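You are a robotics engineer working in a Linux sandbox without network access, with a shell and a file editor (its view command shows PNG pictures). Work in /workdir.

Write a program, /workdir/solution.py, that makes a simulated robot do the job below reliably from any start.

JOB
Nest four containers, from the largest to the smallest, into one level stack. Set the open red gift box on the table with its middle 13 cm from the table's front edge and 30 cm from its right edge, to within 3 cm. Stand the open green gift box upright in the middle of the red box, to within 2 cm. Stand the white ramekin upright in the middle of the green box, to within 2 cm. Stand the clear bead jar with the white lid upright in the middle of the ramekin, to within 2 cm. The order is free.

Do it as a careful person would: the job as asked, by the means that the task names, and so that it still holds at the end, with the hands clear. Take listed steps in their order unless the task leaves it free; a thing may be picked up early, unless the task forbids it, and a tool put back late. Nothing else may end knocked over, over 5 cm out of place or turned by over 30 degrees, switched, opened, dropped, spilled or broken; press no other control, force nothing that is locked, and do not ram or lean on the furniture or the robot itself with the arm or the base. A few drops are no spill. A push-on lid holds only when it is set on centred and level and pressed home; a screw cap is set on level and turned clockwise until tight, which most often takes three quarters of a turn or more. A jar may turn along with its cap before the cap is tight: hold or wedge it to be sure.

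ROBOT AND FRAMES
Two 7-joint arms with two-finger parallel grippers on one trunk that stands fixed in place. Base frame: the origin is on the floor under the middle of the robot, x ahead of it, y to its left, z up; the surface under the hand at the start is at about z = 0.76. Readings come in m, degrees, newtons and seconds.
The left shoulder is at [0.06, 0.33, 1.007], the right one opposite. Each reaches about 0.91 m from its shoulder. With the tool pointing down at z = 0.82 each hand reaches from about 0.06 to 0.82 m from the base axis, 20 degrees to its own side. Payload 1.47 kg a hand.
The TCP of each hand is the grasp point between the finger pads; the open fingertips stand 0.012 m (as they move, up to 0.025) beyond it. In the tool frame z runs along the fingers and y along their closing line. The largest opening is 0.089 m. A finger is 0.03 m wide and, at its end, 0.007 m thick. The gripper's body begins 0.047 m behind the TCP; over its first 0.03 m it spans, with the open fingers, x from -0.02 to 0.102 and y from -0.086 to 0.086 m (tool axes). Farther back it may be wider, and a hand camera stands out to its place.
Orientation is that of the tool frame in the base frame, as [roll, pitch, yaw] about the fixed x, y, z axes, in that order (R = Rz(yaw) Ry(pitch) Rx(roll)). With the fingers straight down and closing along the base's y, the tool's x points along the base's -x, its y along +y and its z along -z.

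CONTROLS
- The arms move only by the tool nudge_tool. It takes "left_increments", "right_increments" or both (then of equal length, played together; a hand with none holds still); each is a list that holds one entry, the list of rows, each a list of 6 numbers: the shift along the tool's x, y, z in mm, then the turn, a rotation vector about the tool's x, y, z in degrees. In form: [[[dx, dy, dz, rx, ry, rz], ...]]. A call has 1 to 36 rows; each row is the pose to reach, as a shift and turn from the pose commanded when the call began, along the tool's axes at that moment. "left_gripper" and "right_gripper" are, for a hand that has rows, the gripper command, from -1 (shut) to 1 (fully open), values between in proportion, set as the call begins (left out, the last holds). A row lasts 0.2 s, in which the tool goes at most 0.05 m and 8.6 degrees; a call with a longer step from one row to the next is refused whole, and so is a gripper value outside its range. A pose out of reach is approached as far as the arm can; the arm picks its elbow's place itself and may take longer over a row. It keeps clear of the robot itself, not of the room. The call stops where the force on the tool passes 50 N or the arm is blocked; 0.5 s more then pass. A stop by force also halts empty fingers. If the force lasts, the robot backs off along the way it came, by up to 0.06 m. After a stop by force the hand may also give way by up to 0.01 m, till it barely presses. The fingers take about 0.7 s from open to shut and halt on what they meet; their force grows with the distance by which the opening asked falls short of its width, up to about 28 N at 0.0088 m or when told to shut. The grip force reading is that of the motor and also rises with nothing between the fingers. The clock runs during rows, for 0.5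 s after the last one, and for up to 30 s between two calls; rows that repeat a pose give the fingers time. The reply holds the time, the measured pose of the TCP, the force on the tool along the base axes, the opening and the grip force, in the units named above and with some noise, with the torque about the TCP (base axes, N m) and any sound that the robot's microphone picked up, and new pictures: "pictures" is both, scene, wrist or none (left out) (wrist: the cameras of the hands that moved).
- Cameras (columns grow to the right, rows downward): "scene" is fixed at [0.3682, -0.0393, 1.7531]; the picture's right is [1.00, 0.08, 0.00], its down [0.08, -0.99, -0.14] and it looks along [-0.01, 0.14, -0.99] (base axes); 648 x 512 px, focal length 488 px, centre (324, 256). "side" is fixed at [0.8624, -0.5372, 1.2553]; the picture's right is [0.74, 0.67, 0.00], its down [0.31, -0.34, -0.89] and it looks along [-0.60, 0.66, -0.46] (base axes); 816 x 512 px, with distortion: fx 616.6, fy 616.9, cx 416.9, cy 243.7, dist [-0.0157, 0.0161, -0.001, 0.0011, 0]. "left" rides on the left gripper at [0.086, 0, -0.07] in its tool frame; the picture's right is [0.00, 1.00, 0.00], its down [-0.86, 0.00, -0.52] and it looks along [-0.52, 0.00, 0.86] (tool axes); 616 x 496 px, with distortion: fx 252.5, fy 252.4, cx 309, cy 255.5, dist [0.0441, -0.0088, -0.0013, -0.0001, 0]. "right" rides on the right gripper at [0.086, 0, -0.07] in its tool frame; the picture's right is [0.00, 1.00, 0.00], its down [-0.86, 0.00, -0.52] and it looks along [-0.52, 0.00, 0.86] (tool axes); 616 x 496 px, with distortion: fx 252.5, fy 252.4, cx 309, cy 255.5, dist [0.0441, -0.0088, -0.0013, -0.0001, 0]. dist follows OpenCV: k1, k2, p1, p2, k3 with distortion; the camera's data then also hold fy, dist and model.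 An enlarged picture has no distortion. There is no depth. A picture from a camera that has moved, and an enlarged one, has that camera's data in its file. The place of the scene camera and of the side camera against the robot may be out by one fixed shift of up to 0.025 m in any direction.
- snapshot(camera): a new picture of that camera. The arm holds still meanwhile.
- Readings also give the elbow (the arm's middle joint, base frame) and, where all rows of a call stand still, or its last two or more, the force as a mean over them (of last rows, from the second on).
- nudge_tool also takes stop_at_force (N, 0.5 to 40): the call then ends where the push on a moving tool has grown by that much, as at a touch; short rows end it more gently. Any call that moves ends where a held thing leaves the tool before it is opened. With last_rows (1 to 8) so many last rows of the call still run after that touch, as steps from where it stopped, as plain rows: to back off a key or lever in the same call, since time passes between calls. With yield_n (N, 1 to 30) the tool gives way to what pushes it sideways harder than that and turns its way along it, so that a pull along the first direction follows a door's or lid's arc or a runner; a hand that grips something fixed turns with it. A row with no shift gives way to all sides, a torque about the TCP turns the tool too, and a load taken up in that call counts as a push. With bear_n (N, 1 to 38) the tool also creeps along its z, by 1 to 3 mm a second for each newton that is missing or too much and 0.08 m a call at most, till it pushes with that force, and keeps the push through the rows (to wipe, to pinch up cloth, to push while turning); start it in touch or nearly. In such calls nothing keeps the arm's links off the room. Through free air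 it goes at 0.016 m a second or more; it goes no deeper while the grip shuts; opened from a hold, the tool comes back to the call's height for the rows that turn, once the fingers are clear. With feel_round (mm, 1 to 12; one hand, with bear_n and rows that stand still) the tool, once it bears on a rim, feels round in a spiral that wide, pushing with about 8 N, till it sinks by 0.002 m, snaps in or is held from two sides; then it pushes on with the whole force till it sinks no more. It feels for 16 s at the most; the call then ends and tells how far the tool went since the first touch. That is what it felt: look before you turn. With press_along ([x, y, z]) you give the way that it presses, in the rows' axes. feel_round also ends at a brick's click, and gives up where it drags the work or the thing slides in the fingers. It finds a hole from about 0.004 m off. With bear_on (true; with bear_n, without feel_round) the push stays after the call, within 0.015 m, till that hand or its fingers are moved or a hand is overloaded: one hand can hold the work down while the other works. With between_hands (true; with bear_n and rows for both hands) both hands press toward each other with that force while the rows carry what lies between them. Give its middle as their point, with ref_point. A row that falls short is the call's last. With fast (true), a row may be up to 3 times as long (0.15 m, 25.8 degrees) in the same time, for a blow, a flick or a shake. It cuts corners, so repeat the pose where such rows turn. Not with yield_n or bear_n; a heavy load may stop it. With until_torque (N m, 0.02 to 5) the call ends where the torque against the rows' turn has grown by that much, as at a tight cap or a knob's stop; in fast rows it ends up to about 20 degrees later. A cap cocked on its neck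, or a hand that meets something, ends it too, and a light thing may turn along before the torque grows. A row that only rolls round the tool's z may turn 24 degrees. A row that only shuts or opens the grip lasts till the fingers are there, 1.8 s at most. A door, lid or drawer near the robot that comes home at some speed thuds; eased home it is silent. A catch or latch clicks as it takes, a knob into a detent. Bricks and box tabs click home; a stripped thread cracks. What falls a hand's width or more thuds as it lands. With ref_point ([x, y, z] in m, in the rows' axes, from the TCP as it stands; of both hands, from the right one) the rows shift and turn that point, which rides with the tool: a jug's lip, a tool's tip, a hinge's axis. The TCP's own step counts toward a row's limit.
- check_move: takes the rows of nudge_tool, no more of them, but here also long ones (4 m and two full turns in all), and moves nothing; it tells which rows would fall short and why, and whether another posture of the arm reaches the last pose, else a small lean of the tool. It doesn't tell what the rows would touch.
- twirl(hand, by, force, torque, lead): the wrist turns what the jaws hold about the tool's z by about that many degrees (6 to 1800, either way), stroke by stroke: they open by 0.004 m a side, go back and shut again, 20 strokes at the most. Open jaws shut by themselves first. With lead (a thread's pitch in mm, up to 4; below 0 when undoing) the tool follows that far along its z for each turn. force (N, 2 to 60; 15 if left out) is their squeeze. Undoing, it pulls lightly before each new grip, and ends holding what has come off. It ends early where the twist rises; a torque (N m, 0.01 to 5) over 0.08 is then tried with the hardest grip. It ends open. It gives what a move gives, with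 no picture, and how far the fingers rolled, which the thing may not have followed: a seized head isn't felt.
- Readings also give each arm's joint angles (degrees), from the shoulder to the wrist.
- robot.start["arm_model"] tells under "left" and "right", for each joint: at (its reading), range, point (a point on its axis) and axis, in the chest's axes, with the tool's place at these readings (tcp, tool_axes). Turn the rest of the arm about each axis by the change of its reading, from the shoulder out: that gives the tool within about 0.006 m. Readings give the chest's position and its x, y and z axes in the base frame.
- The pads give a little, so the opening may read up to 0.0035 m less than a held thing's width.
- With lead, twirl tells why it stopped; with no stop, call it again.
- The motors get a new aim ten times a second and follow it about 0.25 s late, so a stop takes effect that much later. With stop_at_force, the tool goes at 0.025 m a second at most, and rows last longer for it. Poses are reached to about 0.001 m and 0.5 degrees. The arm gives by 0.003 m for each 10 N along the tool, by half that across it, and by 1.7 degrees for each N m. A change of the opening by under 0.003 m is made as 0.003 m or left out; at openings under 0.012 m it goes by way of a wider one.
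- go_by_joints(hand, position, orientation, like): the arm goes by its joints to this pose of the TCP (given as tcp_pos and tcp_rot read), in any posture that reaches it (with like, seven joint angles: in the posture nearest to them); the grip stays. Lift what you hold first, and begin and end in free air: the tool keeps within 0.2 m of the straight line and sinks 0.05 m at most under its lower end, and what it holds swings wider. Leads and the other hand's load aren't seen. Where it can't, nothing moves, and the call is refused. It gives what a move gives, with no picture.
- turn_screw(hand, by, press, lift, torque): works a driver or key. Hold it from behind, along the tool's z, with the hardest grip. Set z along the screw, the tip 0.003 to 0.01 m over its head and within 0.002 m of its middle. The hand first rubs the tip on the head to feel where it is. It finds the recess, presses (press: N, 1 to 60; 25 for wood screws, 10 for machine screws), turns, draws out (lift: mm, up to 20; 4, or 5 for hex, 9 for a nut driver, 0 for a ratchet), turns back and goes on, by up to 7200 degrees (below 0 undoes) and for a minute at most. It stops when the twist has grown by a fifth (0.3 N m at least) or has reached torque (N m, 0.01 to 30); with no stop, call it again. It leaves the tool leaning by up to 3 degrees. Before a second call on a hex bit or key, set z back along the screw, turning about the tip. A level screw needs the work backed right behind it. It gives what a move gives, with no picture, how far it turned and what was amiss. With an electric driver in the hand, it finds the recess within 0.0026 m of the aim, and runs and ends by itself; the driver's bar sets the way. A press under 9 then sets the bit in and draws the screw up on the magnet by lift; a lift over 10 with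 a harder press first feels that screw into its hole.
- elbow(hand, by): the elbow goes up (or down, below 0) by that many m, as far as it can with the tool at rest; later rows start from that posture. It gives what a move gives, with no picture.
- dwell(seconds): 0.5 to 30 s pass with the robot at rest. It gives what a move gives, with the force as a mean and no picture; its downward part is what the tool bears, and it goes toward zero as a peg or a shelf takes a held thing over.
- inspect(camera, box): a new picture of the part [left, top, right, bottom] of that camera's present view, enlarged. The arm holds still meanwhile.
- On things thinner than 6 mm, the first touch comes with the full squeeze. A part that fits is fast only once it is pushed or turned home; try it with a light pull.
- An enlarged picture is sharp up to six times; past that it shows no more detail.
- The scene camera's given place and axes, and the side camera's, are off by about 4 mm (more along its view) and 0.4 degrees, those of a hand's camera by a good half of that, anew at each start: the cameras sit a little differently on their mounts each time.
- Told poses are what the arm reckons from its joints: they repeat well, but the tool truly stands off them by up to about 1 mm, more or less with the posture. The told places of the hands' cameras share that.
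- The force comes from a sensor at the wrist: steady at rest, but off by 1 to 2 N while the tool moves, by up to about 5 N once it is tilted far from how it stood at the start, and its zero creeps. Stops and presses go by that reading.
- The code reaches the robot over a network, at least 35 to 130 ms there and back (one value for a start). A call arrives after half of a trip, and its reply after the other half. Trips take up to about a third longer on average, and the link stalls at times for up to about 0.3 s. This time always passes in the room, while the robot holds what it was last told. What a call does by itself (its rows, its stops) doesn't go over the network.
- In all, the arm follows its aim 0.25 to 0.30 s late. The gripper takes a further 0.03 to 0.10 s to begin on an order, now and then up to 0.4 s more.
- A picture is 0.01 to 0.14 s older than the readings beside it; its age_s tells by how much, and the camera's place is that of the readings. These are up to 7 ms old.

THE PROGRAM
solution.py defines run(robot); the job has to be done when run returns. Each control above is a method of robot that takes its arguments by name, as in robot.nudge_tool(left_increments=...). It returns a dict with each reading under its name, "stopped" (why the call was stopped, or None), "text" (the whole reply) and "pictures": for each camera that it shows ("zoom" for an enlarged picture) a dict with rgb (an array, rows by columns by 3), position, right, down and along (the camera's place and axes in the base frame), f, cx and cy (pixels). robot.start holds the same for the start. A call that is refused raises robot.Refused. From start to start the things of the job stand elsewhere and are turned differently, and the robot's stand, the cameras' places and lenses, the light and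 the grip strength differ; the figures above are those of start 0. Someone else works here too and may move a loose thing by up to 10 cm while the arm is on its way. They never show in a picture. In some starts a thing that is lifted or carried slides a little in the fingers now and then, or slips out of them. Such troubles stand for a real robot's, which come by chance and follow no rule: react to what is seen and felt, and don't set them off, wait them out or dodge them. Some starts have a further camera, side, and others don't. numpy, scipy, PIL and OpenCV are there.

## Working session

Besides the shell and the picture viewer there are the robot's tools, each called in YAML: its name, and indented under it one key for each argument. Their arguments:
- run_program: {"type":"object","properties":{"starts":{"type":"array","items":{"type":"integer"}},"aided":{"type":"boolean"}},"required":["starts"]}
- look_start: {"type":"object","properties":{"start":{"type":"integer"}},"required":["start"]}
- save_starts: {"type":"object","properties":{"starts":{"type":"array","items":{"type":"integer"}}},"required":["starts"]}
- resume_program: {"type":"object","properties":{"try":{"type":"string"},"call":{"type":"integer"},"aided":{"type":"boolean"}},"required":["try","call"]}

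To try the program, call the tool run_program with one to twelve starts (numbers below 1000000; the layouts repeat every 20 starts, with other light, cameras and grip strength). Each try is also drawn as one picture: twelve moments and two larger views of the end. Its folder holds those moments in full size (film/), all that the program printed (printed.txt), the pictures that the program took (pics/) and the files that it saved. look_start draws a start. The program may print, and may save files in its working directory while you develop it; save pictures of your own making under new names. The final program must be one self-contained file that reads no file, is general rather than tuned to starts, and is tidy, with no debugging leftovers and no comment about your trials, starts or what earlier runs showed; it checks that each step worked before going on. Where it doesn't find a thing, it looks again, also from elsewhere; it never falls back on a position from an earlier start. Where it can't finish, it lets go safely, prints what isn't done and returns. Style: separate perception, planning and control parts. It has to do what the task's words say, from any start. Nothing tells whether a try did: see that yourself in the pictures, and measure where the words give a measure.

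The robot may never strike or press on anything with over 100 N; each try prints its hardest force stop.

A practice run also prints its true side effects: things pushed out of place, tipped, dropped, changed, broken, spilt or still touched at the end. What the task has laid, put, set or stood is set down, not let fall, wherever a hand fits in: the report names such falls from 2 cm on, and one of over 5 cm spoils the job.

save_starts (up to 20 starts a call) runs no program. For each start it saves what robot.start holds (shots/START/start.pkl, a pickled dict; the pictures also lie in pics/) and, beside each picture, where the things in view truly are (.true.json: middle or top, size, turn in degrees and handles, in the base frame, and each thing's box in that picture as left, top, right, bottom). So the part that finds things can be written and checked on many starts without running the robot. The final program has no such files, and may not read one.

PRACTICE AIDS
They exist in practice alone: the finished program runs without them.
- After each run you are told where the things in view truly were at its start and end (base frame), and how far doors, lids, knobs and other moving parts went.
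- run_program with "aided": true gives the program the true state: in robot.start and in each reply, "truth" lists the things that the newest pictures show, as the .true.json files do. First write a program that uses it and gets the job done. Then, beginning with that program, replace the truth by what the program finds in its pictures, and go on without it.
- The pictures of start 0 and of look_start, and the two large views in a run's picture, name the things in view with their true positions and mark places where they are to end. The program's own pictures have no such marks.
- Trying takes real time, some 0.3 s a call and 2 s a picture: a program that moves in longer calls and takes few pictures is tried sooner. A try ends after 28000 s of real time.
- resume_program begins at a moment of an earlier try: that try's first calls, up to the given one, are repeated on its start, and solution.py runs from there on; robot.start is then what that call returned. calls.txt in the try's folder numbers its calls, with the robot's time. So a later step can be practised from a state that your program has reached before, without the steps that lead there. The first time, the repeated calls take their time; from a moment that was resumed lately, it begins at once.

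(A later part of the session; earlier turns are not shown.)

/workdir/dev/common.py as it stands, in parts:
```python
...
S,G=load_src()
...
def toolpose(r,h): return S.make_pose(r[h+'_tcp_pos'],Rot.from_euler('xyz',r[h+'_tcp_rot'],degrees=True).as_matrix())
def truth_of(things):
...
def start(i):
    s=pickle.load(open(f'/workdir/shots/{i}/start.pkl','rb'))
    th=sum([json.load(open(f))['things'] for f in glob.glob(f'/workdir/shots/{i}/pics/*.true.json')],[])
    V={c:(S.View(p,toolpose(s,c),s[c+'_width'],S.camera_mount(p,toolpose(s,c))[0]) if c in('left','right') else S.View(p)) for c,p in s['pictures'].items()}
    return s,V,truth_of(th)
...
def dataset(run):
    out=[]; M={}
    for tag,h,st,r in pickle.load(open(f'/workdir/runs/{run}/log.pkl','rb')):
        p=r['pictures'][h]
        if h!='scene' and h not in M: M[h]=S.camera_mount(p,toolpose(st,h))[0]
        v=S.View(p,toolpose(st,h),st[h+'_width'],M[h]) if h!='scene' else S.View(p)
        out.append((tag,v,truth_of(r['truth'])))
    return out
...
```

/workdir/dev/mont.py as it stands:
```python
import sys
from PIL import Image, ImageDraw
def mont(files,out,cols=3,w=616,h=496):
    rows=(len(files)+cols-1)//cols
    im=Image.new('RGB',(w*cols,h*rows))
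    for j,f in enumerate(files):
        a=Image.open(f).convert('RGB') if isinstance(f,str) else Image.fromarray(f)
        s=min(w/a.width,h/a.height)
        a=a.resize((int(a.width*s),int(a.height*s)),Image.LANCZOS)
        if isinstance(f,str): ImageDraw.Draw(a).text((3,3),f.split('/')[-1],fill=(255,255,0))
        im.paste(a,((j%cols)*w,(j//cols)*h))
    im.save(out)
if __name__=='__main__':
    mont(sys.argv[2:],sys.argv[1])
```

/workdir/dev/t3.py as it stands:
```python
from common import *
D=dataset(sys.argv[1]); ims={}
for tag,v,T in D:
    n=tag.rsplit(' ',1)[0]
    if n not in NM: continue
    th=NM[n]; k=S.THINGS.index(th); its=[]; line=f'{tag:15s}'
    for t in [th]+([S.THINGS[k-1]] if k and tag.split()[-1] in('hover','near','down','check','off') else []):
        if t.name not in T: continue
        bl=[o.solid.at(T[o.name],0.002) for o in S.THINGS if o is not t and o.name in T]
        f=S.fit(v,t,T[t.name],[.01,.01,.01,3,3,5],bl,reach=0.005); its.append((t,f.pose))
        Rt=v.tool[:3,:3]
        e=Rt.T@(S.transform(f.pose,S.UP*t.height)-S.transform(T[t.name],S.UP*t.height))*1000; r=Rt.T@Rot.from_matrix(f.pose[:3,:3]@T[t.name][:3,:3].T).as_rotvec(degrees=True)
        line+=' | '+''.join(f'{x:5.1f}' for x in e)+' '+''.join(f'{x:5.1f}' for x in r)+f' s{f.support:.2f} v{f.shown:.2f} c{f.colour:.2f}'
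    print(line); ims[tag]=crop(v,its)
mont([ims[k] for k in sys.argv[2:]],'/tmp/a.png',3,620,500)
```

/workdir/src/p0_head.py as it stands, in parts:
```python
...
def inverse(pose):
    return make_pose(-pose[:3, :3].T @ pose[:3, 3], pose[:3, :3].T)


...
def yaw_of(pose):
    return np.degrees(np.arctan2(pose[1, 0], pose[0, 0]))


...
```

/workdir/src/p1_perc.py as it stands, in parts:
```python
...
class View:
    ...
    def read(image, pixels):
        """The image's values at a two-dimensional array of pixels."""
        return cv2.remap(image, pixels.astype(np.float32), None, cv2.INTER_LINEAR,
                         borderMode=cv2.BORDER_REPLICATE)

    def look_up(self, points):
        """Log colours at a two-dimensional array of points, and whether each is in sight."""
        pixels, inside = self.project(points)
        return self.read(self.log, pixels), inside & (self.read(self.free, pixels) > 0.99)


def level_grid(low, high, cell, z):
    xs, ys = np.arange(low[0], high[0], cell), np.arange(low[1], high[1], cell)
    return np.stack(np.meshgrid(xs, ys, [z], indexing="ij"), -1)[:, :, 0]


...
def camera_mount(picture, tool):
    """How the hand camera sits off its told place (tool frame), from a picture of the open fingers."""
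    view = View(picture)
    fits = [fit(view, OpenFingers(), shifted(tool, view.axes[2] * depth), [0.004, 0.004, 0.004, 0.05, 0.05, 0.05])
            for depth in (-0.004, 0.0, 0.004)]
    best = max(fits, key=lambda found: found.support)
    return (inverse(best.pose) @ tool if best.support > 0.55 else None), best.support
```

View /workdir/start0/pics/000_scene.png

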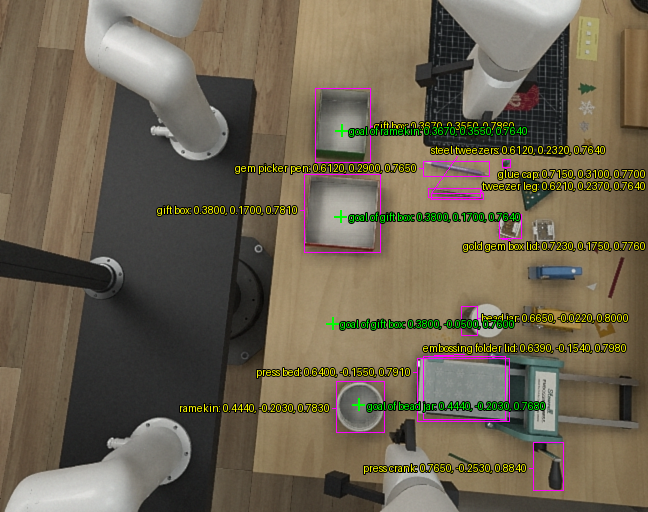

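View /workdir/start0/pics/000_side.png

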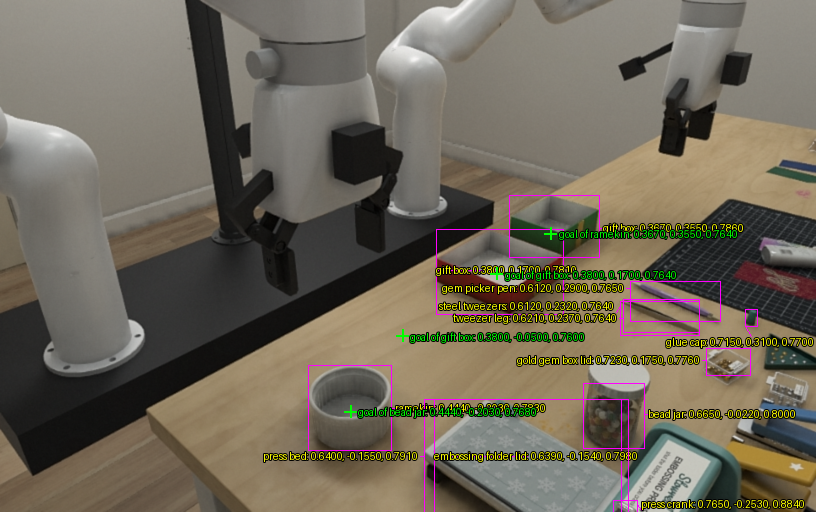

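```bash
cd /workdir/dev; sed -i 's/^    return (inverse(best.pose) @ tool if best.support > 0.55 else None), best.support/    return (inverse(best.pose) @ tool if best.support > 0.55 else None), best.support/' ../src/p1_perc.py; python t3.py 004_start4 "red lift" "green lift" "green hover" "ramekin lift" "ramekin hover" "bead jar hover"
```

```text
red look        |   0.7 -0.9 -0.3   0.7 -0.1  0.1 s0.97 v0.91 c0.36
red pre         |  -6.3 -3.3  0.9   0.2  0.8 -0.1 s0.10 v0.51 c-0.06
red look        |   0.7 -0.5  0.1  -1.4 -0.2 -0.5 s0.98 v0.92 c0.49
red pre         |   0.0 -0.4  0.2  -0.1 -0.3 -0.4 s0.94 v0.76 c0.48
red at          |   0.9 -1.3 -1.9   0.4  1.0 -0.4 s0.92 v0.40 c0.55
red grip        |   0.3 -0.9 -0.4   0.6 -0.4 -0.2 s0.97 v0.21 c0.63
red lift        |   0.3 -0.5 -0.1   0.2 -0.2 -0.0 s0.87 v0.22 c0.64
red high        |   0.1 -0.4 -0.8   0.4 -0.1  0.0 s0.90 v0.21 c0.64
red mid         |   0.8 -0.5 -1.6   0.5  0.4  0.1 s0.98 v0.21 c0.64
red hover       |  -0.2 -0.3 -0.5   0.0 -0.1 -0.1 s1.00 v0.22 c0.64
red near        |   0.3 -0.6 -0.5   0.3 -0.3 -0.0 s1.00 v0.22 c0.66
red down        |   0.2 -1.3 -0.0   0.2 -0.4  0.1 s1.00 v0.21 c0.65
red open        |  -0.3 -1.0  0.5   0.0 -0.8  0.0 s0.85 v0.40 c0.55
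red off         |   0.0 -1.1  0.5  -0.5  0.0 -0.0 s0.79 v0.85 c0.39
red check       |  -0.2 -0.2  1.5   0.6  0.2  0.0 s0.83 v1.00 c0.30
green look      |   0.3 -0.6  0.5   0.1 -0.0 -0.0 s0.76 v0.88 c0.12
green pre       |   0.7 -0.2 -0.0   0.6 -0.0  0.0 s0.83 v0.83 c0.15
green at        |   0.8 -0.7 -0.5   0.4  0.1  0.0 s0.85 v0.51 c0.22
green grip      |   0.9 -0.3  0.2   0.2  0.2 -0.4 s0.99 v0.31 c0.26
green lift      |   0.8 -0.7 -1.0  -0.0 -0.3  0.2 s1.00 v0.30 c0.29
green high      |   1.0 -0.5 -0.4   0.1 -0.5 -0.4 s1.00 v0.30 c0.29
green mid       |   0.1 -0.2  0.1   0.4 -0.6 -0.3 s1.00 v0.31 c0.32
green hover     |   0.0 -0.2 -0.7  -0.4 -0.3 -0.0 s0.99 v0.31 c0.32 |  -0.3 -0.6 -0.1  -0.3  0.3 -0.0 s0.72 v0.44 c0.55
green near      |   0.9 -0.6 -1.0   0.4 -0.7 -0.2 s1.00 v0.30 c0.32 |  -0.1 -0.7 -0.2  -0.5  0.6  0.1 s0.75 v0.42 c0.59
green down      |   0.8 -0.9 -0.5   0.0 -0.2 -0.1 s1.00 v0.30 c0.31 |   0.6 -1.0 -0.2  -0.3  0.4  0.1 s0.78 v0.31 c0.61
green open      |   0.7 -0.8 -0.8   0.5 -0.4  0.1 s0.92 v0.51 c0.25
green off       |   0.7 -1.1 -2.0   1.9 -0.6  0.3 s0.84 v0.83 c0.18 |   0.4 -0.7 -0.1  -0.7  0.9  0.1 s0.79 v0.44 c0.49
green check     |   0.9 -0.4 -2.2  -0.5 -0.9 -0.1 s0.74 v1.00 c0.11 |   0.4 -0.8  1.0  -0.1  0.3 -0.0 s0.35 v0.78 c0.34
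ramekin look    |  -0.8  1.3 -0.9   0.1 -0.0  0.0 s0.98 v0.92 c0.20
ramekin pre     |  -0.6  0.5 -0.7  -0.0  0.1  0.0 s0.98 v0.88 c0.19
ramekin at      |  -0.5  0.3 -0.3   0.4  0.2  0.0 s0.99 v0.78 c0.19
ramekin grip    |  -0.3 -0.0 -1.1  -0.7  0.1  0.0 s0.98 v0.68 c0.19
ramekin lift    |  -0.7 -0.7 -4.2  -3.0  0.4  0.0 s0.99 v0.68 c0.20
ramekin high    |  -0.8 -0.7 -3.1  -2.0  0.3 -0.0 s0.99 v0.67 c0.11
ramekin mid     |  -0.5 -0.3 -3.0  -1.9 -0.1  0.0 s0.93 v0.67 c0.17
ramekin hover   |   0.0 -0.5 -2.8  -1.9 -0.1  0.0 s0.92 v0.70 c0.09 |   0.2  1.4  0.6  -0.1 -0.5 -0.2 s0.76 v0.55 c0.15
ramekin near    |  -0.4 -0.7 -2.8  -2.2  0.3  0.0 s0.94 v0.68 c0.10 |   0.4  0.3  0.5  -0.1  0.1  0.1 s0.57 v0.51 c0.19
ramekin down    |  -0.2  0.3 -3.3  -1.9  0.4 -0.0 s0.94 v0.50 c0.02 |   0.1  0.8 -0.2   0.2 -0.4 -0.3 s0.79 v0.60 c0.15
ramekin open    |   0.0  0.7 -0.9   0.0  0.2 -0.0 s1.00 v0.54 c0.01
ramekin off     |   0.2  1.1 -1.3   0.2  0.4  0.0 s0.96 v0.77 c0.01 |   0.5  0.2 -0.8  -1.4 -1.1 -0.7 s0.85 v0.82 c0.11
ramekin check   |  -0.4 -0.3 -2.1   0.3  0.7  0.0 s0.92 v0.98 c0.04 |   1.0  0.2 -3.5  -0.6 -0.7 -0.2 s0.75 v1.00 c0.02
bead jar look   |  -0.5  1.5 -0.2   0.2 -0.9  0.0 s0.89 v1.00 c0.32
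bead jar pre    |  -0.5  0.0  0.2  -0.3 -0.4  0.0 s0.99 v1.00 c0.27
bead jar at     |  -0.3  0.2 -0.4  -0.2 -0.2  0.0 s0.98 v1.00 c0.11
bead jar grip   |  -0.6  0.9  0.2  -0.2 -0.5  0.0 s0.96 v0.59 c0.18
bead jar lift   |  -0.3  0.8  0.4  -0.3 -1.2 -0.0 s0.92 v0.60 c0.22
bead jar high   |  -0.7  0.7  0.3  -0.1 -0.8 -0.0 s0.96 v0.59 c0.18
bead jar mid    |  -0.8  0.9  0.1   0.4 -0.9  0.0 s1.00 v0.60 c0.31
bead jar hover  |  -1.1  0.4  0.5  -0.3 -1.3 -0.0 s0.92 v0.60 c0.23 |  -0.4  0.7 -2.0  -0.3  0.2 -0.0 s0.86 v0.61 c0.01
bead jar near   |  -1.1  0.6  0.8  -0.2 -0.9 -0.0 s0.99 v0.60 c0.18 |  -0.3  0.6 -2.0  -0.2  0.3  0.0 s0.84 v0.59 c-0.00
bead jar down   |  -0.2  0.1 -0.3   0.2 -0.1 -0.0 s0.96 v0.58 c0.25 |  -0.0  0.4 -2.7  -0.3 -1.6  0.0 s0.91 v0.38 c-0.06
bead jar open   |  -0.3  0.0 -0.3   0.2 -0.0 -0.0 s0.95 v0.83 c0.22
bead jar off    |  -0.5  0.5 -1.3  -0.2  0.8  0.0 s0.99 v1.00 c0.34 |  -0.8  1.0 -2.5   0.1  0.4  0.0 s0.91 v0.60 c-0.01
bead jar check  |  -0.1  0.3 -1.8   0.1  0.9  0.0 s0.97 v1.00 c0.38 |  -0.8  0.8 -2.4  -0.0 -0.1  0.0 s0.88 v0.66 c0.03
```

View /tmp/a.png

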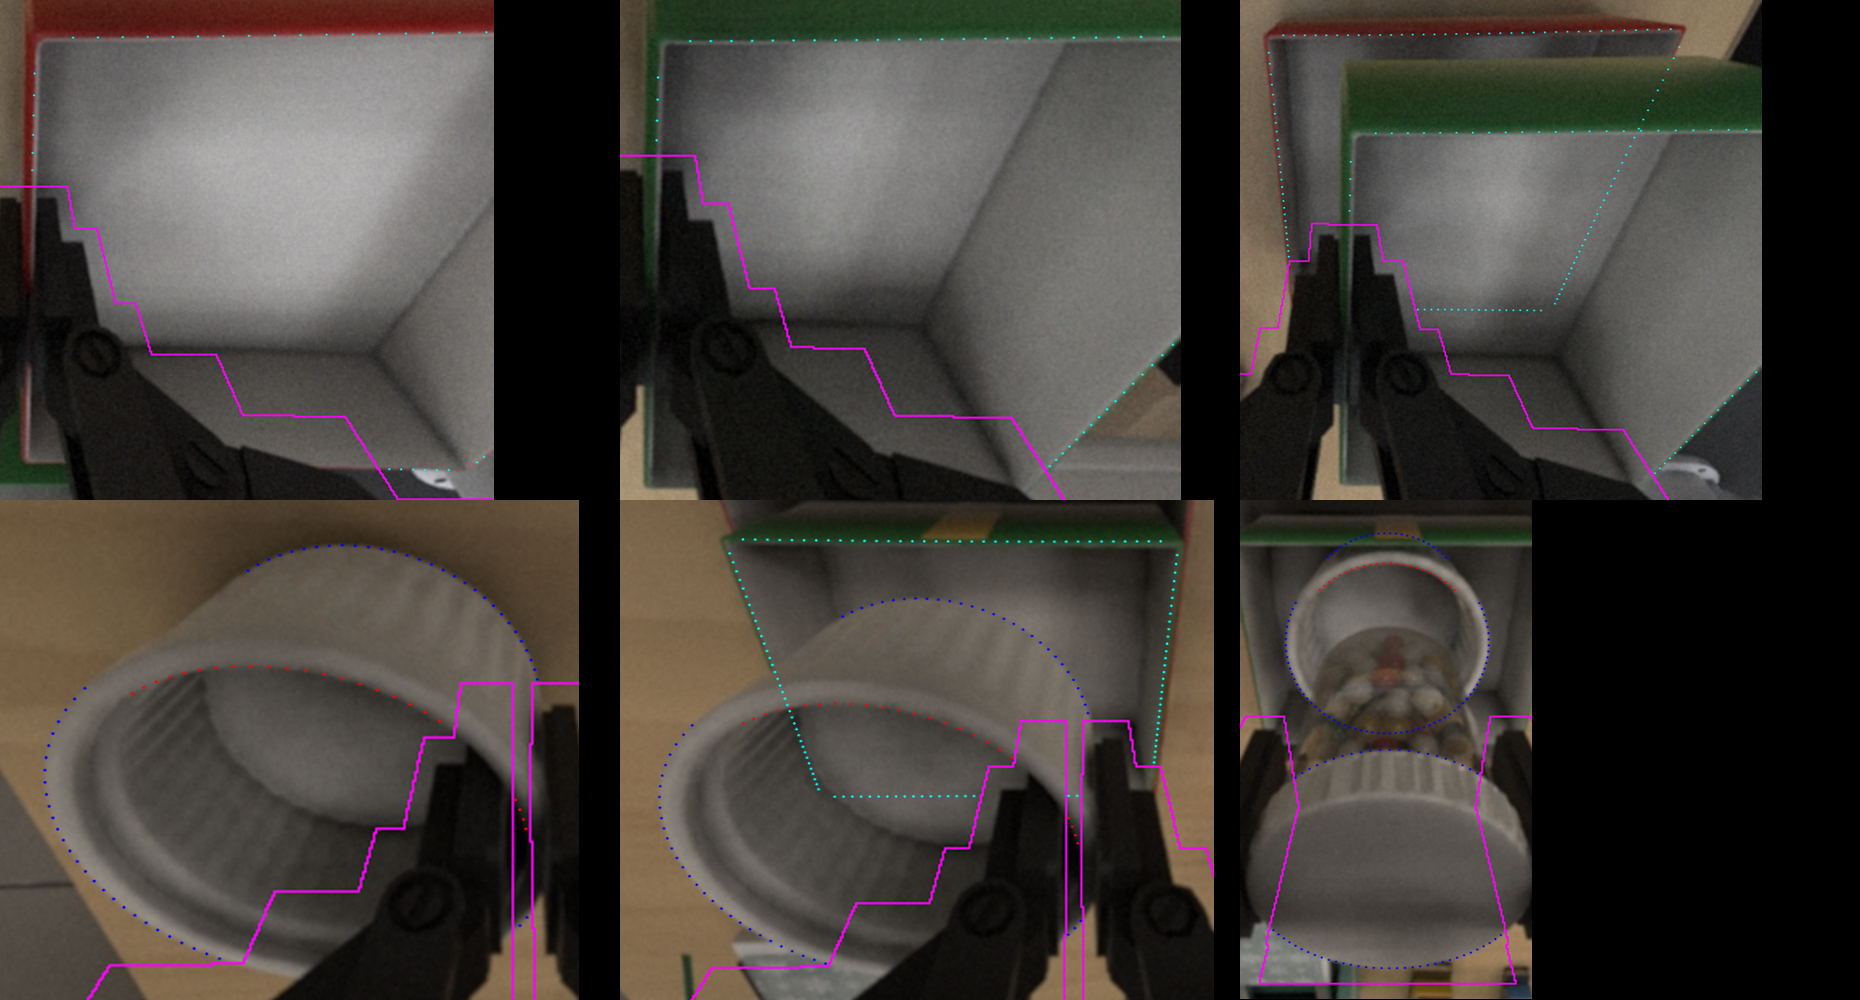

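```bash
cd /workdir; grep -n "TRUE\|stop The\|stop the" runs/004_start8/printed.txt | cut -c1-170 | head -40; echo; grep -n "TRUE" runs/003_start8/printed.txt | cut -c1-150 | head -30; echo; grep -n "TRUE" runs/003_start0/printed.txt | cut -c1-150 | head -30
```

```text
5:   TRUE red ([0.33, 0.07, 0.781], -90.0, 0, [0.76, 0.802])
7:   TRUE red ([0.33, 0.07, 0.781], -90.0, 0, [0.76, 0.802])
9:   TRUE red ([0.33, 0.07, 0.781], -90.0, 0, [0.76, 0.802])
11:   TRUE red ([0.33, 0.07, 0.781], -90.0, 0, [0.76, 0.802])
13:   TRUE red ([0.33, 0.069, 0.801], -90.0, 0, [0.78, 0.823])
15:   TRUE red ([0.329, 0.068, 0.806], -90.0, 0, [0.785, 0.828])
17:   TRUE red ([0.33, -0.041, 0.806], -90.0, 0, [0.785, 0.828])
19:   TRUE red ([0.33, -0.151, 0.806], -90.0, 0, [0.784, 0.828])
21:   TRUE red ([0.331, -0.151, 0.789], -90.0, 0, [0.768, 0.81])
23:   TRUE red ([0.33, -0.15, 0.781], -90.0, 0, [0.76, 0.802])
25:   TRUE red ([0.33, -0.15, 0.781], -90.0, 0, [0.76, 0.802])
27:   TRUE red ([0.33, -0.15, 0.781], -90.0, 0, [0.76, 0.802])
29:   TRUE red ([0.33, -0.15, 0.781], -90.0, 0, [0.76, 0.802])
31:   TRUE green ([0.342, 0.236, 0.786], -90.0, 0, [0.76, 0.812])
33:   TRUE green ([0.342, 0.236, 0.786], -90.0, 0, [0.76, 0.812])
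35:   TRUE green ([0.342, 0.236, 0.786], -90.0, 0, [0.76, 0.812])
37:   TRUE green ([0.341, 0.236, 0.786], -90.0, 0, [0.76, 0.812])
39:   TRUE green ([0.342, 0.237, 0.805], -90.0, 1, [0.779, 0.832])
41:   TRUE green ([0.352, 0.235, 0.786], -91.0, 0, [0.76, 0.812])
43:   TRUE green ([0.352, 0.235, 0.786], -91.0, 0, [0.76, 0.812])
45:   TRUE green ([0.352, 0.235, 0.786], -91.0, 0, [0.76, 0.812])
47:   TRUE green ([0.352, 0.235, 0.786], -91.0, 0, [0.76, 0.812])

2:   TRUE green ([0.342, 0.236, 0.786], -90.0, 0, [0.76, 0.812])
6:   TRUE green ([0.342, 0.236, 0.786], -90.0, 0, [0.76, 0.812])
8:   TRUE green ([0.342, 0.236, 0.797], -90.0, 0, [0.771, 0.823])
10:   TRUE green ([0.342, 0.236, 0.814], -90.0, 0, [0.788, 0.84])
12:   TRUE green ([0.343, 0.237, 0.836], -90.0, 0, [0.81, 0.862])
14:   TRUE green ([0.342, 0.236, 0.786], -90.0, 0, [0.76, 0.813])
17:   TRUE green ([0.342, 0.236, 0.786], -90.0, 0, [0.76, 0.812])
21:   TRUE green ([0.342, 0.236, 0.786], -90.0, 0, [0.76, 0.812])
23:   TRUE green ([0.342, 0.235, 0.796], -90.0, 0, [0.77, 0.823])
25:   TRUE green ([0.342, 0.236, 0.814], -90.0, 0, [0.788, 0.84])
27:   TRUE green ([0.342, 0.235, 0.836], -90.0, 0, [0.81, 0.863])
29:   TRUE green ([0.342, 0.236, 0.786], -90.0, 0, [0.76, 0.812])
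32:   TRUE green ([0.342, 0.236, 0.786], -90.0, 0, [0.76, 0.812])
36:   TRUE green ([0.343, 0.236, 0.786], -89.0, 0, [0.76, 0.812])
38:   TRUE green ([0.343, 0.236, 0.786], -90.0, 0, [0.76, 0.812])
40:   TRUE green ([0.342, 0.236, 0.802], -90.0, 0, [0.776, 0.828])
42:   TRUE green ([0.342, 0.236, 0.825], -90.0, 0, [0.799, 0.851])
44:   TRUE green ([0.343, 0.236, 0.786], -90.0, 0, [0.76, 0.812])
52:   TRUE bead jar ([0.55, -0.034, 0.8], 60.0, 0, [0.76, 0.84])
53:   TRUE bead jar lid ([0.55, -0.034, 0.838], 60.0, 0, [0.832, 0.844])
55:   TRUE bead jar ([0.549, -0.034, 0.809], 60.0, 1, [0.768, 0.849])
56:   TRUE bead jar lid ([0.55, -0.034, 0.846], 60.0, 1, [0.84, 0.853])
58:   TRUE bead jar ([0.549, -0.034, 0.829], 60.0, 0, [0.789, 0.869])
59:   TRUE bead jar lid ([0.549, -0.034, 0.867], 60.0, 0, [0.861, 0.873])

2:   TRUE green ([0.367, 0.355, 0.786], -90.0, 0, [0.76, 0.812])
6:   TRUE green ([0.423, 0.32, 0.786], -91.0, 0, [0.76, 0.812])
8:   TRUE green ([0.423, 0.32, 0.786], -91.0, 0, [0.76, 0.812])
10:   TRUE green ([0.423, 0.32, 0.786], -91.0, 0, [0.76, 0.812])
12:   TRUE green ([0.423, 0.32, 0.786], -91.0, 0, [0.76, 0.812])
14:   TRUE green ([0.423, 0.32, 0.786], -91.0, 0, [0.76, 0.812])
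17:   TRUE green ([0.423, 0.32, 0.786], -91.0, 0, [0.76, 0.812])
21:   TRUE green ([0.423, 0.321, 0.786], -90.0, 0, [0.76, 0.812])
23:   TRUE green ([0.424, 0.321, 0.797], -90.0, 0, [0.771, 0.823])
25:   TRUE green ([0.423, 0.321, 0.814], -90.0, 1, [0.787, 0.841])
27:   TRUE green ([0.423, 0.321, 0.836], -90.0, 0, [0.81, 0.863])
29:   TRUE green ([0.423, 0.322, 0.786], -90.0, 0, [0.76, 0.812])
32:   TRUE green ([0.423, 0.322, 0.786], -90.0, 0, [0.76, 0.812])
36:   TRUE green ([0.423, 0.321, 0.786], -90.0, 0, [0.76, 0.812])
38:   TRUE green ([0.423, 0.323, 0.796], -90.0, 0, [0.77, 0.822])
40:   TRUE green ([0.423, 0.322, 0.812], -90.0, 0, [0.786, 0.838])
42:   TRUE green ([0.423, 0.322, 0.836], -90.0, 0, [0.809, 0.862])
44:   TRUE green ([0.423, 0.322, 0.786], -90.0, 0, [0.76, 0.813])
52:   TRUE bead jar ([0.665, -0.023, 0.8], 143.0, 0, [0.76, 0.84])
53:   TRUE bead jar lid ([0.665, -0.023, 0.838], 143.0, 0, [0.832, 0.844])
55:   TRUE bead jar ([0.665, -0.022, 0.81], 143.0, 0, [0.77, 0.85])
56:   TRUE bead jar lid ([0.665, -0.022, 0.848], 143.0, 0, [0.841, 0.854])
58:   TRUE bead jar ([0.665, -0.022, 0.83], 143.0, 0, [0.79, 0.871])
59:   TRUE bead jar lid ([0.665, -0.022, 0.868], 143.0, 0, [0.862, 0.875])
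```

```bash
cd /workdir/dev; cat > t8.py <<'E'
from common import *
for i in range(20):
    th=sum([json.load(open(f))['things'] for f in glob.glob(f'/workdir/shots/{i}/pics/*.true.json')],[])
    T=truth_of(th); st=[t for t in th if t['name']=='table front strip'][0]['top']; c=np.array([st[0]-.135,st[1]-.9])
    s=pickle.load(open(f'/workdir/shots/{i}/start.pkl','rb'))
    print(i,c.round(3),' '.join(f"{n[:3]} {np.round(T[n][:2,3]-c,2)} {S.yaw_of(T[n]):4.0f}" for n in T if 1) if 0 else ' '.join(f"{t.name[:3]} {T[t.name][0,3]-c[0]:.2f},{T[t.name][1,3]-c[1]:.2f}" for t in S.THINGS), 'side' in s['pictures'], np.round(s['left_tcp_pos'],2), np.round(s['right_tcp_pos'],2),np.round(s['pictures']['scene']['position'],2))
i=0
th=sum([json.load(open(f))['things'] for f in glob.glob(f'/workdir/shots/{i}/pics/*.true.json')],[])
seen=set()
for t in th:
    k=(t['name'],str(t.get('centre',t.get('top'))))
    if k in seen: continue
    seen.add(k); p=t.get('centre',t.get('top'))
    if p and p[1]<0.4: print(t['name'],np.round(np.array(p)-[.25,-.35,0],3),t.get('size'))
E
python t8.py
```

```text
0 [ 0.25 -0.35] red 0.13,0.52 gre 0.12,0.70 ram 0.19,0.15 bea 0.42,0.33 True [0.57 0.32 1.  ] [ 0.49 -0.25  1.01] [ 0.37 -0.04  1.75]
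1 [ 0.25 -0.4 ] red 0.16,0.52 gre 0.11,0.72 ram 0.26,0.10 bea 0.36,0.43 True [0.37 0.12 1.09] [ 0.57 -0.35  1.02] [ 0.67 -0.11  1.74]
2 [ 0.25 -0.4 ] red 0.10,0.53 gre 0.08,0.69 ram 0.16,0.15 bea 0.37,0.51 True [0.42 0.19 1.06] [ 0.57 -0.26  1.  ] [ 0.39 -0.24  1.71]
3 [ 0.3  -0.35] red 0.13,0.52 gre 0.09,0.68 ram 0.16,0.12 bea 0.41,0.37 True [0.42 0.2  1.06] [ 0.43 -0.17  1.08] [0.73 0.12 1.72]
4 [ 0.25 -0.4 ] red 0.13,0.52 gre 0.16,0.68 ram 0.10,0.12 bea 0.28,0.50 True [0.36 0.15 1.09] [ 0.42 -0.19  1.07] [0.16 0.01 1.73]
5 [ 0.25 -0.4 ] red 0.17,0.50 gre 0.19,0.69 ram 0.20,0.14 bea 0.39,0.52 True [0.44 0.13 1.04] [ 0.45 -0.21  0.99] [ 0.09 -0.13  2.03]
6 [ 0.2 -0.4] red 0.13,0.52 gre 0.12,0.72 ram 0.08,0.16 bea 0.43,0.40 True [0.42 0.2  1.05] [ 0.41 -0.21  1.07] [ 0.25 -0.25  1.75]
7 [ 0.25 -0.45] red 0.12,0.51 gre 0.17,0.69 ram 0.21,0.11 bea 0.27,0.50 True [0.44 0.13 0.99] [ 0.44 -0.26  1.1 ] [-0.04 -0.11  2.05]
8 [ 0.2  -0.45] red 0.13,0.52 gre 0.14,0.69 ram 0.15,0.13 bea 0.35,0.42 True [0.38 0.08 1.09] [ 0.4  -0.23  1.06] [ 0.05 -0.15  1.71]
9 [ 0.2  -0.45] red 0.15,0.51 gre 0.10,0.72 ram 0.25,0.12 bea 0.37,0.42 True [0.45 0.12 1.01] [ 0.56 -0.34  1.02] [ 0.06 -0.08  1.76]
10 [ 0.2  -0.35] red 0.09,0.51 gre 0.07,0.72 ram 0.25,0.11 bea 0.35,0.36 True [0.41 0.21 1.1 ] [ 0.46 -0.23  1.  ] [ 0.2  -0.04  1.78]
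11 [ 0.25 -0.35] red 0.14,0.52 gre 0.15,0.70 ram 0.18,0.10 bea 0.30,0.37 True [0.44 0.16 1.04] [ 0.43 -0.16  1.07] [ 0.04 -0.01  1.69]
12 [ 0.2 -0.4] red 0.17,0.50 gre 0.18,0.68 ram 0.09,0.13 bea 0.38,0.48 True [0.45 0.11 1.03] [ 0.4  -0.23  1.1 ] [ 0.28 -0.2   1.75]
13 [ 0.2 -0.4] red 0.13,0.52 gre 0.14,0.72 ram 0.08,0.15 bea 0.43,0.45 True [0.44 0.15 1.06] [ 0.42 -0.2   1.02] [ 0.3  -0.05  1.81]
14 [ 0.3  -0.35] red 0.11,0.53 gre 0.10,0.73 ram 0.18,0.11 bea 0.42,0.34 True [0.35 0.18 1.1 ] [ 0.42 -0.2   1.03] [0.61 0.01 1.77]
15 [ 0.2 -0.4] red 0.13,0.52 gre 0.09,0.68 ram 0.18,0.13 bea 0.43,0.36 True [0.38 0.1  1.07] [ 0.41 -0.21  1.03] [ 0.12 -0.21  2.1 ]
16 [ 0.25 -0.4 ] red 0.13,0.52 gre 0.17,0.69 ram 0.07,0.15 bea 0.41,0.45 True [0.44 0.15 1.05] [ 0.41 -0.21  1.03] [ 0.11 -0.19  1.72]
17 [ 0.2 -0.4] red 0.14,0.50 gre 0.17,0.73 ram 0.11,0.11 bea 0.35,0.35 True [0.44 0.16 1.03] [ 0.4  -0.24  1.1 ] [-0.05 -0.13  2.06]
18 [ 0.25 -0.45] red 0.12,0.52 gre 0.16,0.69 ram 0.18,0.14 bea 0.28,0.41 True [0.44 0.13 1.06] [ 0.58 -0.33  1.02] [ 0.14 -0.04  2.08]Traceback (most recent call last):
  File "/workdir/dev/t8.py", line 4, in <module>
    T=truth_of(th); st=[t for t in th if t['name']=='table front strip'][0]['top']; c=np.array([st[0]-.135,st[1]-.9])
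                       ~~~~~~~~~~~~~~~~~~~~~~~~~~~~~~~~~~~~~~~~~~~~~~~~~^^^
IndexError: list index out of range
```

```bash
cd /workdir; sed -n 34,44p runs/004_start8/printed.txt | cut -c1-260; echo; sed -n 30,60p runs/003_start8/printed.txt | cut -c1-230; echo; cat runs/002_start0/printed.txt | cut -c1-230 | head -70
```

```text
go left [0.3905 0.236  0.799 ] err [-0.2 -0.1  0.2] [-0.1  0.1 -0.1] t 35.0 stop  w 0.0317 0.1 F [-0.1, -0.2, 0.5] [0.02, -0.03, 0.01]
   TRUE green ([0.342, 0.236, 0.786], -90.0, 0, [0.76, 0.812])
grip left -1 w 0.0029 24.2 F [0.0, -0.2, 0.7] [0.06, -0.01, 0.0] [0.3902, 0.2357, 0.7993] None
   TRUE green ([0.341, 0.236, 0.786], -90.0, 0, [0.76, 0.812])
go left [0.3905 0.236  0.819 ] err [ 0.3  0.4 -0.1] [ 0.2 -0.4 -0.1] t 38.0 stop  w 0.0029 24.3 F [0.1, 0.3, -0.2] [-0.05, -0.03, 0.01]
   TRUE green ([0.342, 0.237, 0.805], -90.0, 1, [0.779, 0.832])
go left [0.3905 0.236  0.866 ] err [ 0.3 -1.  -0. ] [0.  0.3 0. ] t 39.3 stop stopped in row 3 (left hand): the held thing left the tool; the comman w 0.0 22.3 F [-0.2, 0.3, 0.8] [-0.05, -0.05, 0.01]
   TRUE green ([0.352, 0.235, 0.786], -91.0, 0, [0.76, 0.812])
go left [0.3825 0.043  0.866 ] err [0.1 1.4 0.1] [0.  0.3 0. ] t 42.8 stop  w 0.0 22.1 F [0.0, 0.0, 0.4] [0.0, 0.0, 0.0]
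   TRUE green ([0.352, 0.235, 0.786], -91.0, 0, [0.76, 0.812])
go left [ 0.3745 -0.15    0.866 ] err [-0.6  0.3 -0.3] [-0.  -0.3  0. ] t 45.5 stop  w 0.0 22.5 F [-0.6, -0.2, 0.4] [0.03, -0.1, 0.01]

grip left -0.6 w 0.0179 0.1 F [0.2, -0.1, 0.0] [0.01, 0.02, 0.0] [0.2934, 0.2364, 0.8022] None
go left [0.293 0.236 0.9  ] err [ 0.3 -0.6 -0.2] [ 0.1  0.2 -0.2] t 32.7 stop  w 0.0179 0.0 F [0.4, 0.1, 0.2] [-0.02, 0.04, 0.0]
   TRUE green ([0.342, 0.236, 0.786], -90.0, 0, [0.76, 0.812])
go left [0.293 0.236 0.86 ] err [-0.5 -0.2  0.4] [ 0.1  0.3 -0.2] t 34.1 stop  w 0.0307 0.1 F [0.2, 0.0, 0.3] [0.0, 0.02, 0.0]
go left [0.293 0.236 0.795] err [ 0.7 -0.2  0.2] [ 0.  -0.1  0.4] t 35.1 stop  w 0.0307 0.0 F [0.0, -0.3, 0.4] [0.02, -0.01, 0.01]
grip left -1 w 0.0029 23.8 F [0.3, 0.1, 0.4] [-0.02, 0.07, 0.0] [0.2934, 0.236, 0.7948] None
   TRUE green ([0.343, 0.236, 0.786], -89.0, 0, [0.76, 0.812])
go left [0.293 0.236 0.805] err [0.4 0.  0.8] [-0.  -0.  -0.1] t 38.8 stop  w 0.0029 23.9 F [-0.1, -0.4, 0.6] [-0.04, 0.0, 0.0]
   TRUE green ([0.343, 0.236, 0.786], -90.0, 0, [0.76, 0.812])
go left [0.293 0.236 0.822] err [-0.3  0.4 -0.2] [-0.  -0.  -0.1] t 40.1 stop  w 0.0029 23.7 F [-0.3, 0.0, -0.4] [0.0, -0.01, 0.01]
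   TRUE green ([0.342, 0.236, 0.802], -90.0, 0, [0.776, 0.828])
go left [0.293 0.236 0.845] err [-0.5  0.  -0.2] [-0.  -0.2  0. ] t 41.4 stop  w 0.0029 23.8 F [-0.3, -0.1, -0.4] [0.01, -0.03, 0.0]
   TRUE green ([0.342, 0.236, 0.825], -90.0, 0, [0.799, 0.851])
go left [0.293 0.236 0.79 ] err [ 0.7 -0.1 15.7] [-0.  -0.2  0. ] t 44.1 stop stopped in row 2 (left hand): the force on the tool changed by as much w 0.0029 24.6 F [-0.2, 0.6, 1.0] [-0.08, -0.02, 0.01]
   TRUE green ([0.343, 0.236, 0.786], -90.0, 0, [0.76, 0.812])
grip left -0.6 w 0.0179 0.0 F [-0.2, 0.2, 0.6] [-0.04, -0.03, 0.01] [0.2938, 0.2359, 0.8058] None
go left [0.293 0.236 0.9  ] err [-1.   0.1 -0.4] [-0.   0.1  0. ] t 47.4 stop  w 0.0179 0.1 F [-0.4, 0.4, 0.3] [-0.07, -0.08, 0.01]
go left [0.35 0.33 1.  ] err [ 0.8  0.2 -0.1] [-0.1  0.3 -0. ] t 48.8 stop  w 0.0179 0.1 F [-0.3, -0.5, 1.0] [0.07, -0.07, 0.0]
go right [ 0.52  -0.033  0.93 ] err [-0.2  0.  -0.8] [-0.  0. -0.] t 51.0 stop  w 0.089 0.0 F [-0.3, -0.7, -0.1] [0.09, -0.03, 0.0]
go right [ 0.55  -0.033  0.89 ] err [-0.2  0.3 -0.1] [-0.18  0.14  0.  ] t 53.3 stop  w 0.0819 0.1 F [0.2, 0.0, 0.1] [0.01, 0.04, -0.01]
go right [ 0.55  -0.033  0.826] err [1.1 0.3 1.3] [-0.01 -0.22 -0.  ] t 57.3 stop  w 0.0819 0.0 F [0.0, -0.3, 0.1] [0.04, 0.0, 0.0]
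grip right -1 w 0.0608 26.3 F [0.0, -0.1, 0.1] [0.02, -0.02, 0.0] [0.551, -0.0326, 0.8273] None
   TRUE bead jar ([0.55, -0.034, 0.8], 60.0, 0, [0.76, 0.84])
   TRUE bead jar lid ([0.55, -0.034, 0.838], 60.0, 0, [0.832, 0.844])
go right [ 0.55  -0.033  0.836] err [ 0.3 -0.3 -0.4] [ 0.28  0.35 -0.  ] t 61.1 stop  w 0.0608 26.8 F [0.0, 0.2, -0.9] [-0.03, 0.01, 0.0]
   TRUE bead jar ([0.549, -0.034, 0.809], 60.0, 1, [0.768, 0.849])
   TRUE bead jar lid ([0.55, -0.034, 0.846], 60.0, 1, [0.84, 0.853])
go right [ 0.55  -0.033  0.856] err [-0.8  0.   0.5] [-0.01 -0.22 -0.  ] t 62.6 stop  w 0.0608 26.7 F [0.3, -0.4, -0.8] [0.06, 0.05, 0.0]
   TRUE bead jar ([0.549, -0.034, 0.829], 60.0, 0, [0.789, 0.869])
   TRUE bead jar lid ([0.549, -0.034, 0.867], 60.0, 0, [0.861, 0.873])
go right [ 0.55  -0.033  0.82 ] err [ 0.1 -0.5  7.1] [ 0.04 -0.31 -0.  ] t 64.8 stop stopped in row 1 (right hand): the force on the tool changed by as muc w 0.0608 26.3 F [0.2, 0.4, 0.5] [-0.06, 0.0, 0.01]

{'red': {'name': 'gift box', 'centre': [0.38, 0.17, 0.781], 'size': [0.141, 0.141, 0.042], 'yaw': -90.0, 'tilt': 0, 'foot_top_z': [0.76, 0.802]}, 'green': {'name': 'gift box', 'centre': [0.367, 0.355, 0.786], 'size': [0.131, 0.101
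{'stopped': None, 'text': 'right hand would fall short: row 2 (row 2: the arm is stretched; short by 0.053 m and 0.0 degrees; no clear posture reaches the last pose from here; it does with the tool turned by [21.0, -21.0, 0.0] deg
{'stopped': None, 'text': 'left hand would fall short: row 2, 3 (row 2: joint 7 at its end (1 is at the shoulder); short by 0.016 m and 6.0 degrees; another posture of the arm reaches the last pose)', 'left hand would fall short':
go left [0.4  0.17 0.92] err [-0.4  0.2 -0.4] [ 0.1 -0.2  0. ] t 2.3 stop None w 0.0889 0.0 F [0.1, 0.5, 0.1] [-0.07, 0.01, 0.0] q [105.8, -50.9, -68.4, 136.7, -48.6, 74.8, -115.4]
taken ['stopped', 'text', 'taken', 'truth', 'pictures']
go left [0.387 0.355 0.9  ] err [ 0.1 -0.2  0. ] [-0.2 -0.1 -0. ] t 4.0 stop None w 0.0889 0.1 F [0.3, 0.0, 0.0] [0.01, 0.05, 0.0] q [74.4, -67.8, -65.5, 145.6, -57.7, 84.4, -136.8]
go left [0.367 0.355 0.9  ] err [ 0.4 -0.4 -0.1] [0.3 0.3 0. ] t 7.4 stop None w 0.0889 0.0 F [0.3, -0.2, -0.2] [0.03, 0.04, 0.0] q [60.0, -52.6, -58.3, 150.5, -45.7, 71.6, -56.2]
go left [0.318 0.355 0.86 ] err [ 0.2 -0.3 -0.1] [-0.2 -0.2  0. ] t 8.6 stop None w 0.0307 0.1 F [0.0, -0.1, 0.1] [0.01, 0.02, -0.01] q [50.4, -59.4, -57.9, 162.6, -51.0, 69.3, -55.3]
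go left [0.318 0.355 0.803] err [-0.7  0.7 -0.2] [-0.1  0.4 -0.1] t 9.7 stop None w 0.0307 0.0 F [0.1, 0.3, -0.5] [-0.02, 0.01, 0.0] q [54.1, -51.6, -71.1, 165.3, -61.0, 57.7, -52.8]
grip left -1 w 0.0029 24.9 F [0.0, 0.3, -0.2] [-0.03, -0.04, 0.0] [0.3171, 0.3556, 0.8033] None
go left [0.318 0.355 0.83 ] err [0.2 0.1 0.5] [-0.1 -0.2  0.4] t 13.4 stop None w 0.0029 25.2 F [0.4, -0.2, 0.5] [0.02, 0.01, 0.0] q [51.1, -55.4, -63.8, 164.5, -55.9, 63.0, -54.0]
go left [0.318 0.355 0.8  ] err [ 0.2  0.  30.5] [-0.1 -0.1  0.4] t 14.6 stop stopped in row 1 (left hand): the force on the tool changed by as much as was asked; the commanded pose now lies on the row's line, as far along as the 
grip left -0.6 w 0.0179 0.1 F [0.4, 0.0, 0.0] [0.01, 0.06, -0.01] [0.3182, 0.3551, 0.8305] None
go left [0.318 0.355 0.95 ] err [-0.3 -0.4 -0.2] [-0.  -0.  -0.2] t 17.5 stop None w 0.0179 0.1 F [0.1, -0.2, 0.1] [0.04, 0.0, 0.0] q [51.4, -63.1, -43.8, 152.8, -38.4, 83.7, -57.4]
go right [ 0.464 -0.203  0.88 ] err [-0.4  1.1  0.1] [-0.1  0.  -0.1] t 19.0 stop None w 0.0889 0.0 F [0.1, 0.1, 0.4] [-0.02, 0.01, 0.01] q [110.7, -47.3, -83.2, 130.4, -51.8, 68.2, -123.9]
go right [ 0.444 -0.163  0.85 ] err [ 0.6 -0.7  0. ] [ 0.1 -0.  -0.1] t 20.8 stop None w 0.0356 0.1 F [0.4, -0.1, 0.2] [0.02, 0.05, 0.0] q [117.6, -46.0, -88.0, 133.0, -53.8, 62.8, -117.5]
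go right [ 0.444 -0.163  0.8  ] err [-1.2 -0.1 -0.3] [-0.   0.1  0.4] t 22.0 stop None w 0.0356 0.1 F [-0.2, 0.2, -0.1] [-0.04, -0.05, 0.01] q [123.3, -47.0, -97.7, 134.5, -59.9, 56.8, -114.8]
grip right -1 w 0.0083 27.3 F [-0.6, -1.0, 3.5] [-0.4, -0.02, -0.01] [0.4437, -0.1632, 0.8015] None
go right [ 0.444 -0.163  0.82 ] err [-0.1  0.4 -1.7] [ 0.7  0.1 -0.1] t 25.7 stop None w 0.0083 28.2 F [0.0, -0.2, -2.1] [0.1, -0.01, 0.0] q [120.6, -46.6, -93.9, 134.3, -57.4, 58.3, -116.0]
go right [ 0.444 -0.163  0.795] err [ 0.  -0.2  9.3] [0.3 0.  0. ] t 27.5 stop stopped in row 1 (right hand): the force on the tool changed by as much as was asked; the commanded pose now lies on the row's line, as far along as th
grip right -0.4 w 0.0268 0.1 F [-0.1, 0.0, 0.2] [0.0, -0.02, 0.0] [0.4441, -0.1634, 0.8042] None
go right [ 0.444 -0.163  0.93 ] err [ 0.  -0.2  0.3] [ 0.1 -0.3 -0.1] t 30.6 stop None w 0.0268 0.0 F [-0.3, 0.0, 0.6] [0.0, -0.07, 0.0] q [111.3, -44.2, -74.8, 128.1, -45.1, 72.4, -121.3]
go right [ 0.615 -0.022  0.93 ] err [-0.4  0.7 -1.5] [-0.1  0.3  0. ] t 33.0 stop None w 0.0889 0.1 F [0.0, 0.1, -0.5] [-0.01, -0.01, 0.01] q [170.6, -54.9, -111.2, 71.4, -49.9, 84.7, -126.8]
go right [ 0.665 -0.022  0.88 ] err [ 0.  -0.2  0.1] [ 0.1  0.1 -0. ] t 34.5 stop None w 0.0889 0.0 F [0.1, -0.1, -0.1] [0.0, 0.01, 0.0] q [175.4, -75.3, -93.9, 56.0, -75.5, 95.0, -128.5]
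```

```bash
cd /workdir/dev; sed -i 's/for i in range(20):/for i in []:/' t8.py; python t8.py
```

```text
gift box [0.13  0.52  0.781] [0.141, 0.141, 0.042]
gift box [0.117 0.705 0.786] [0.131, 0.101, 0.052]
gift box [0.13  0.52  0.764] [0.134, 0.134]
ramekin [0.194 0.147 0.783] [0.09, 0.088, 0.046]
green parcel [0.117 0.705 0.764] [0.124, 0.094]
bead jar [0.415 0.328 0.8  ] [0.056, 0.056, 0.08]
dish [0.194 0.147 0.768] [0.058, 0.058]
gem picker pen [0.362 0.64  0.765] [0.011, 0.01, 0.142]
tweezer leg [0.371 0.587 0.764] None
steel tweezers [0.362 0.582 0.764] [0.115, 0.005, 0.009]
glue cap [0.465 0.66  0.77 ] [0.013, 0.011, 0.021]
embossing folder lid [0.389 0.196 0.798] None
press bed [0.39  0.195 0.791] None
press crank [0.515 0.097 0.884] None
gold gem box lid [0.473 0.525 0.776] None
```

```bash
cd /workdir; python - <<'E'
import re
s=open('src/p1_perc.py').read()
s=s.replace("""    return (inverse(best.pose) @ tool if best.support > 0.55 else None), best.support
""","""    return inverse(best.pose) @ tool if best.support > 0.55 else None
""")
open('src/p1_perc.py','w').write(s)
s=open('dev/common.py').read()
s=s.replace("S.camera_mount(p,toolpose(s,c))[0]","S.camera_mount(p,toolpose(s,c))").replace("S.camera_mount(p,toolpose(st,h))[0]","S.camera_mount(p,toolpose(st,h))")
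open('dev/common.py','w').write(s)
E
cd dev; cat > t9.py <<'E'
from common import *
def wood(v):
    col,seen=v.look_up(S.level_grid((0.3,-0.35),(0.6,0.45),0.005,0.76)); col=col[seen]
    rg,bg=col[:,0]-col[:,1],col[:,2]-col[:,1]
    ok=(rg>0.02)&(rg<0.24)&(bg<-0.12)&(bg>-0.40)
    return np.median(col[ok],0) if ok.sum()>50 else None
def mask(v,w):
    d=cv2.GaussianBlur(v.log,(0,0),1.0)-w
    rg,bg=d[...,0]-d[...,1],d[...,2]-d[...,1]
    return (np.abs(rg)<0.055)&(np.abs(bg)<0.085)&(d[...,1]>-0.8)&(d[...,1]<0.35)
ims=[]
for i in map(int,sys.argv[1:]):
    s,V,T=start(i)
    for c in('left','right','scene'):
        v=V[c]; w=wood(v); m=mask(v,w.astype(np.float32)); im=v.rgb.copy(); im[m]=im[m]*0.5+np.array([0,0,128]); ims.append(im.astype(np.uint8))
mont(ims,'/tmp/a.png',3,616,496)
E
python t9.py 0 14 17
```

```text
(no output)
```

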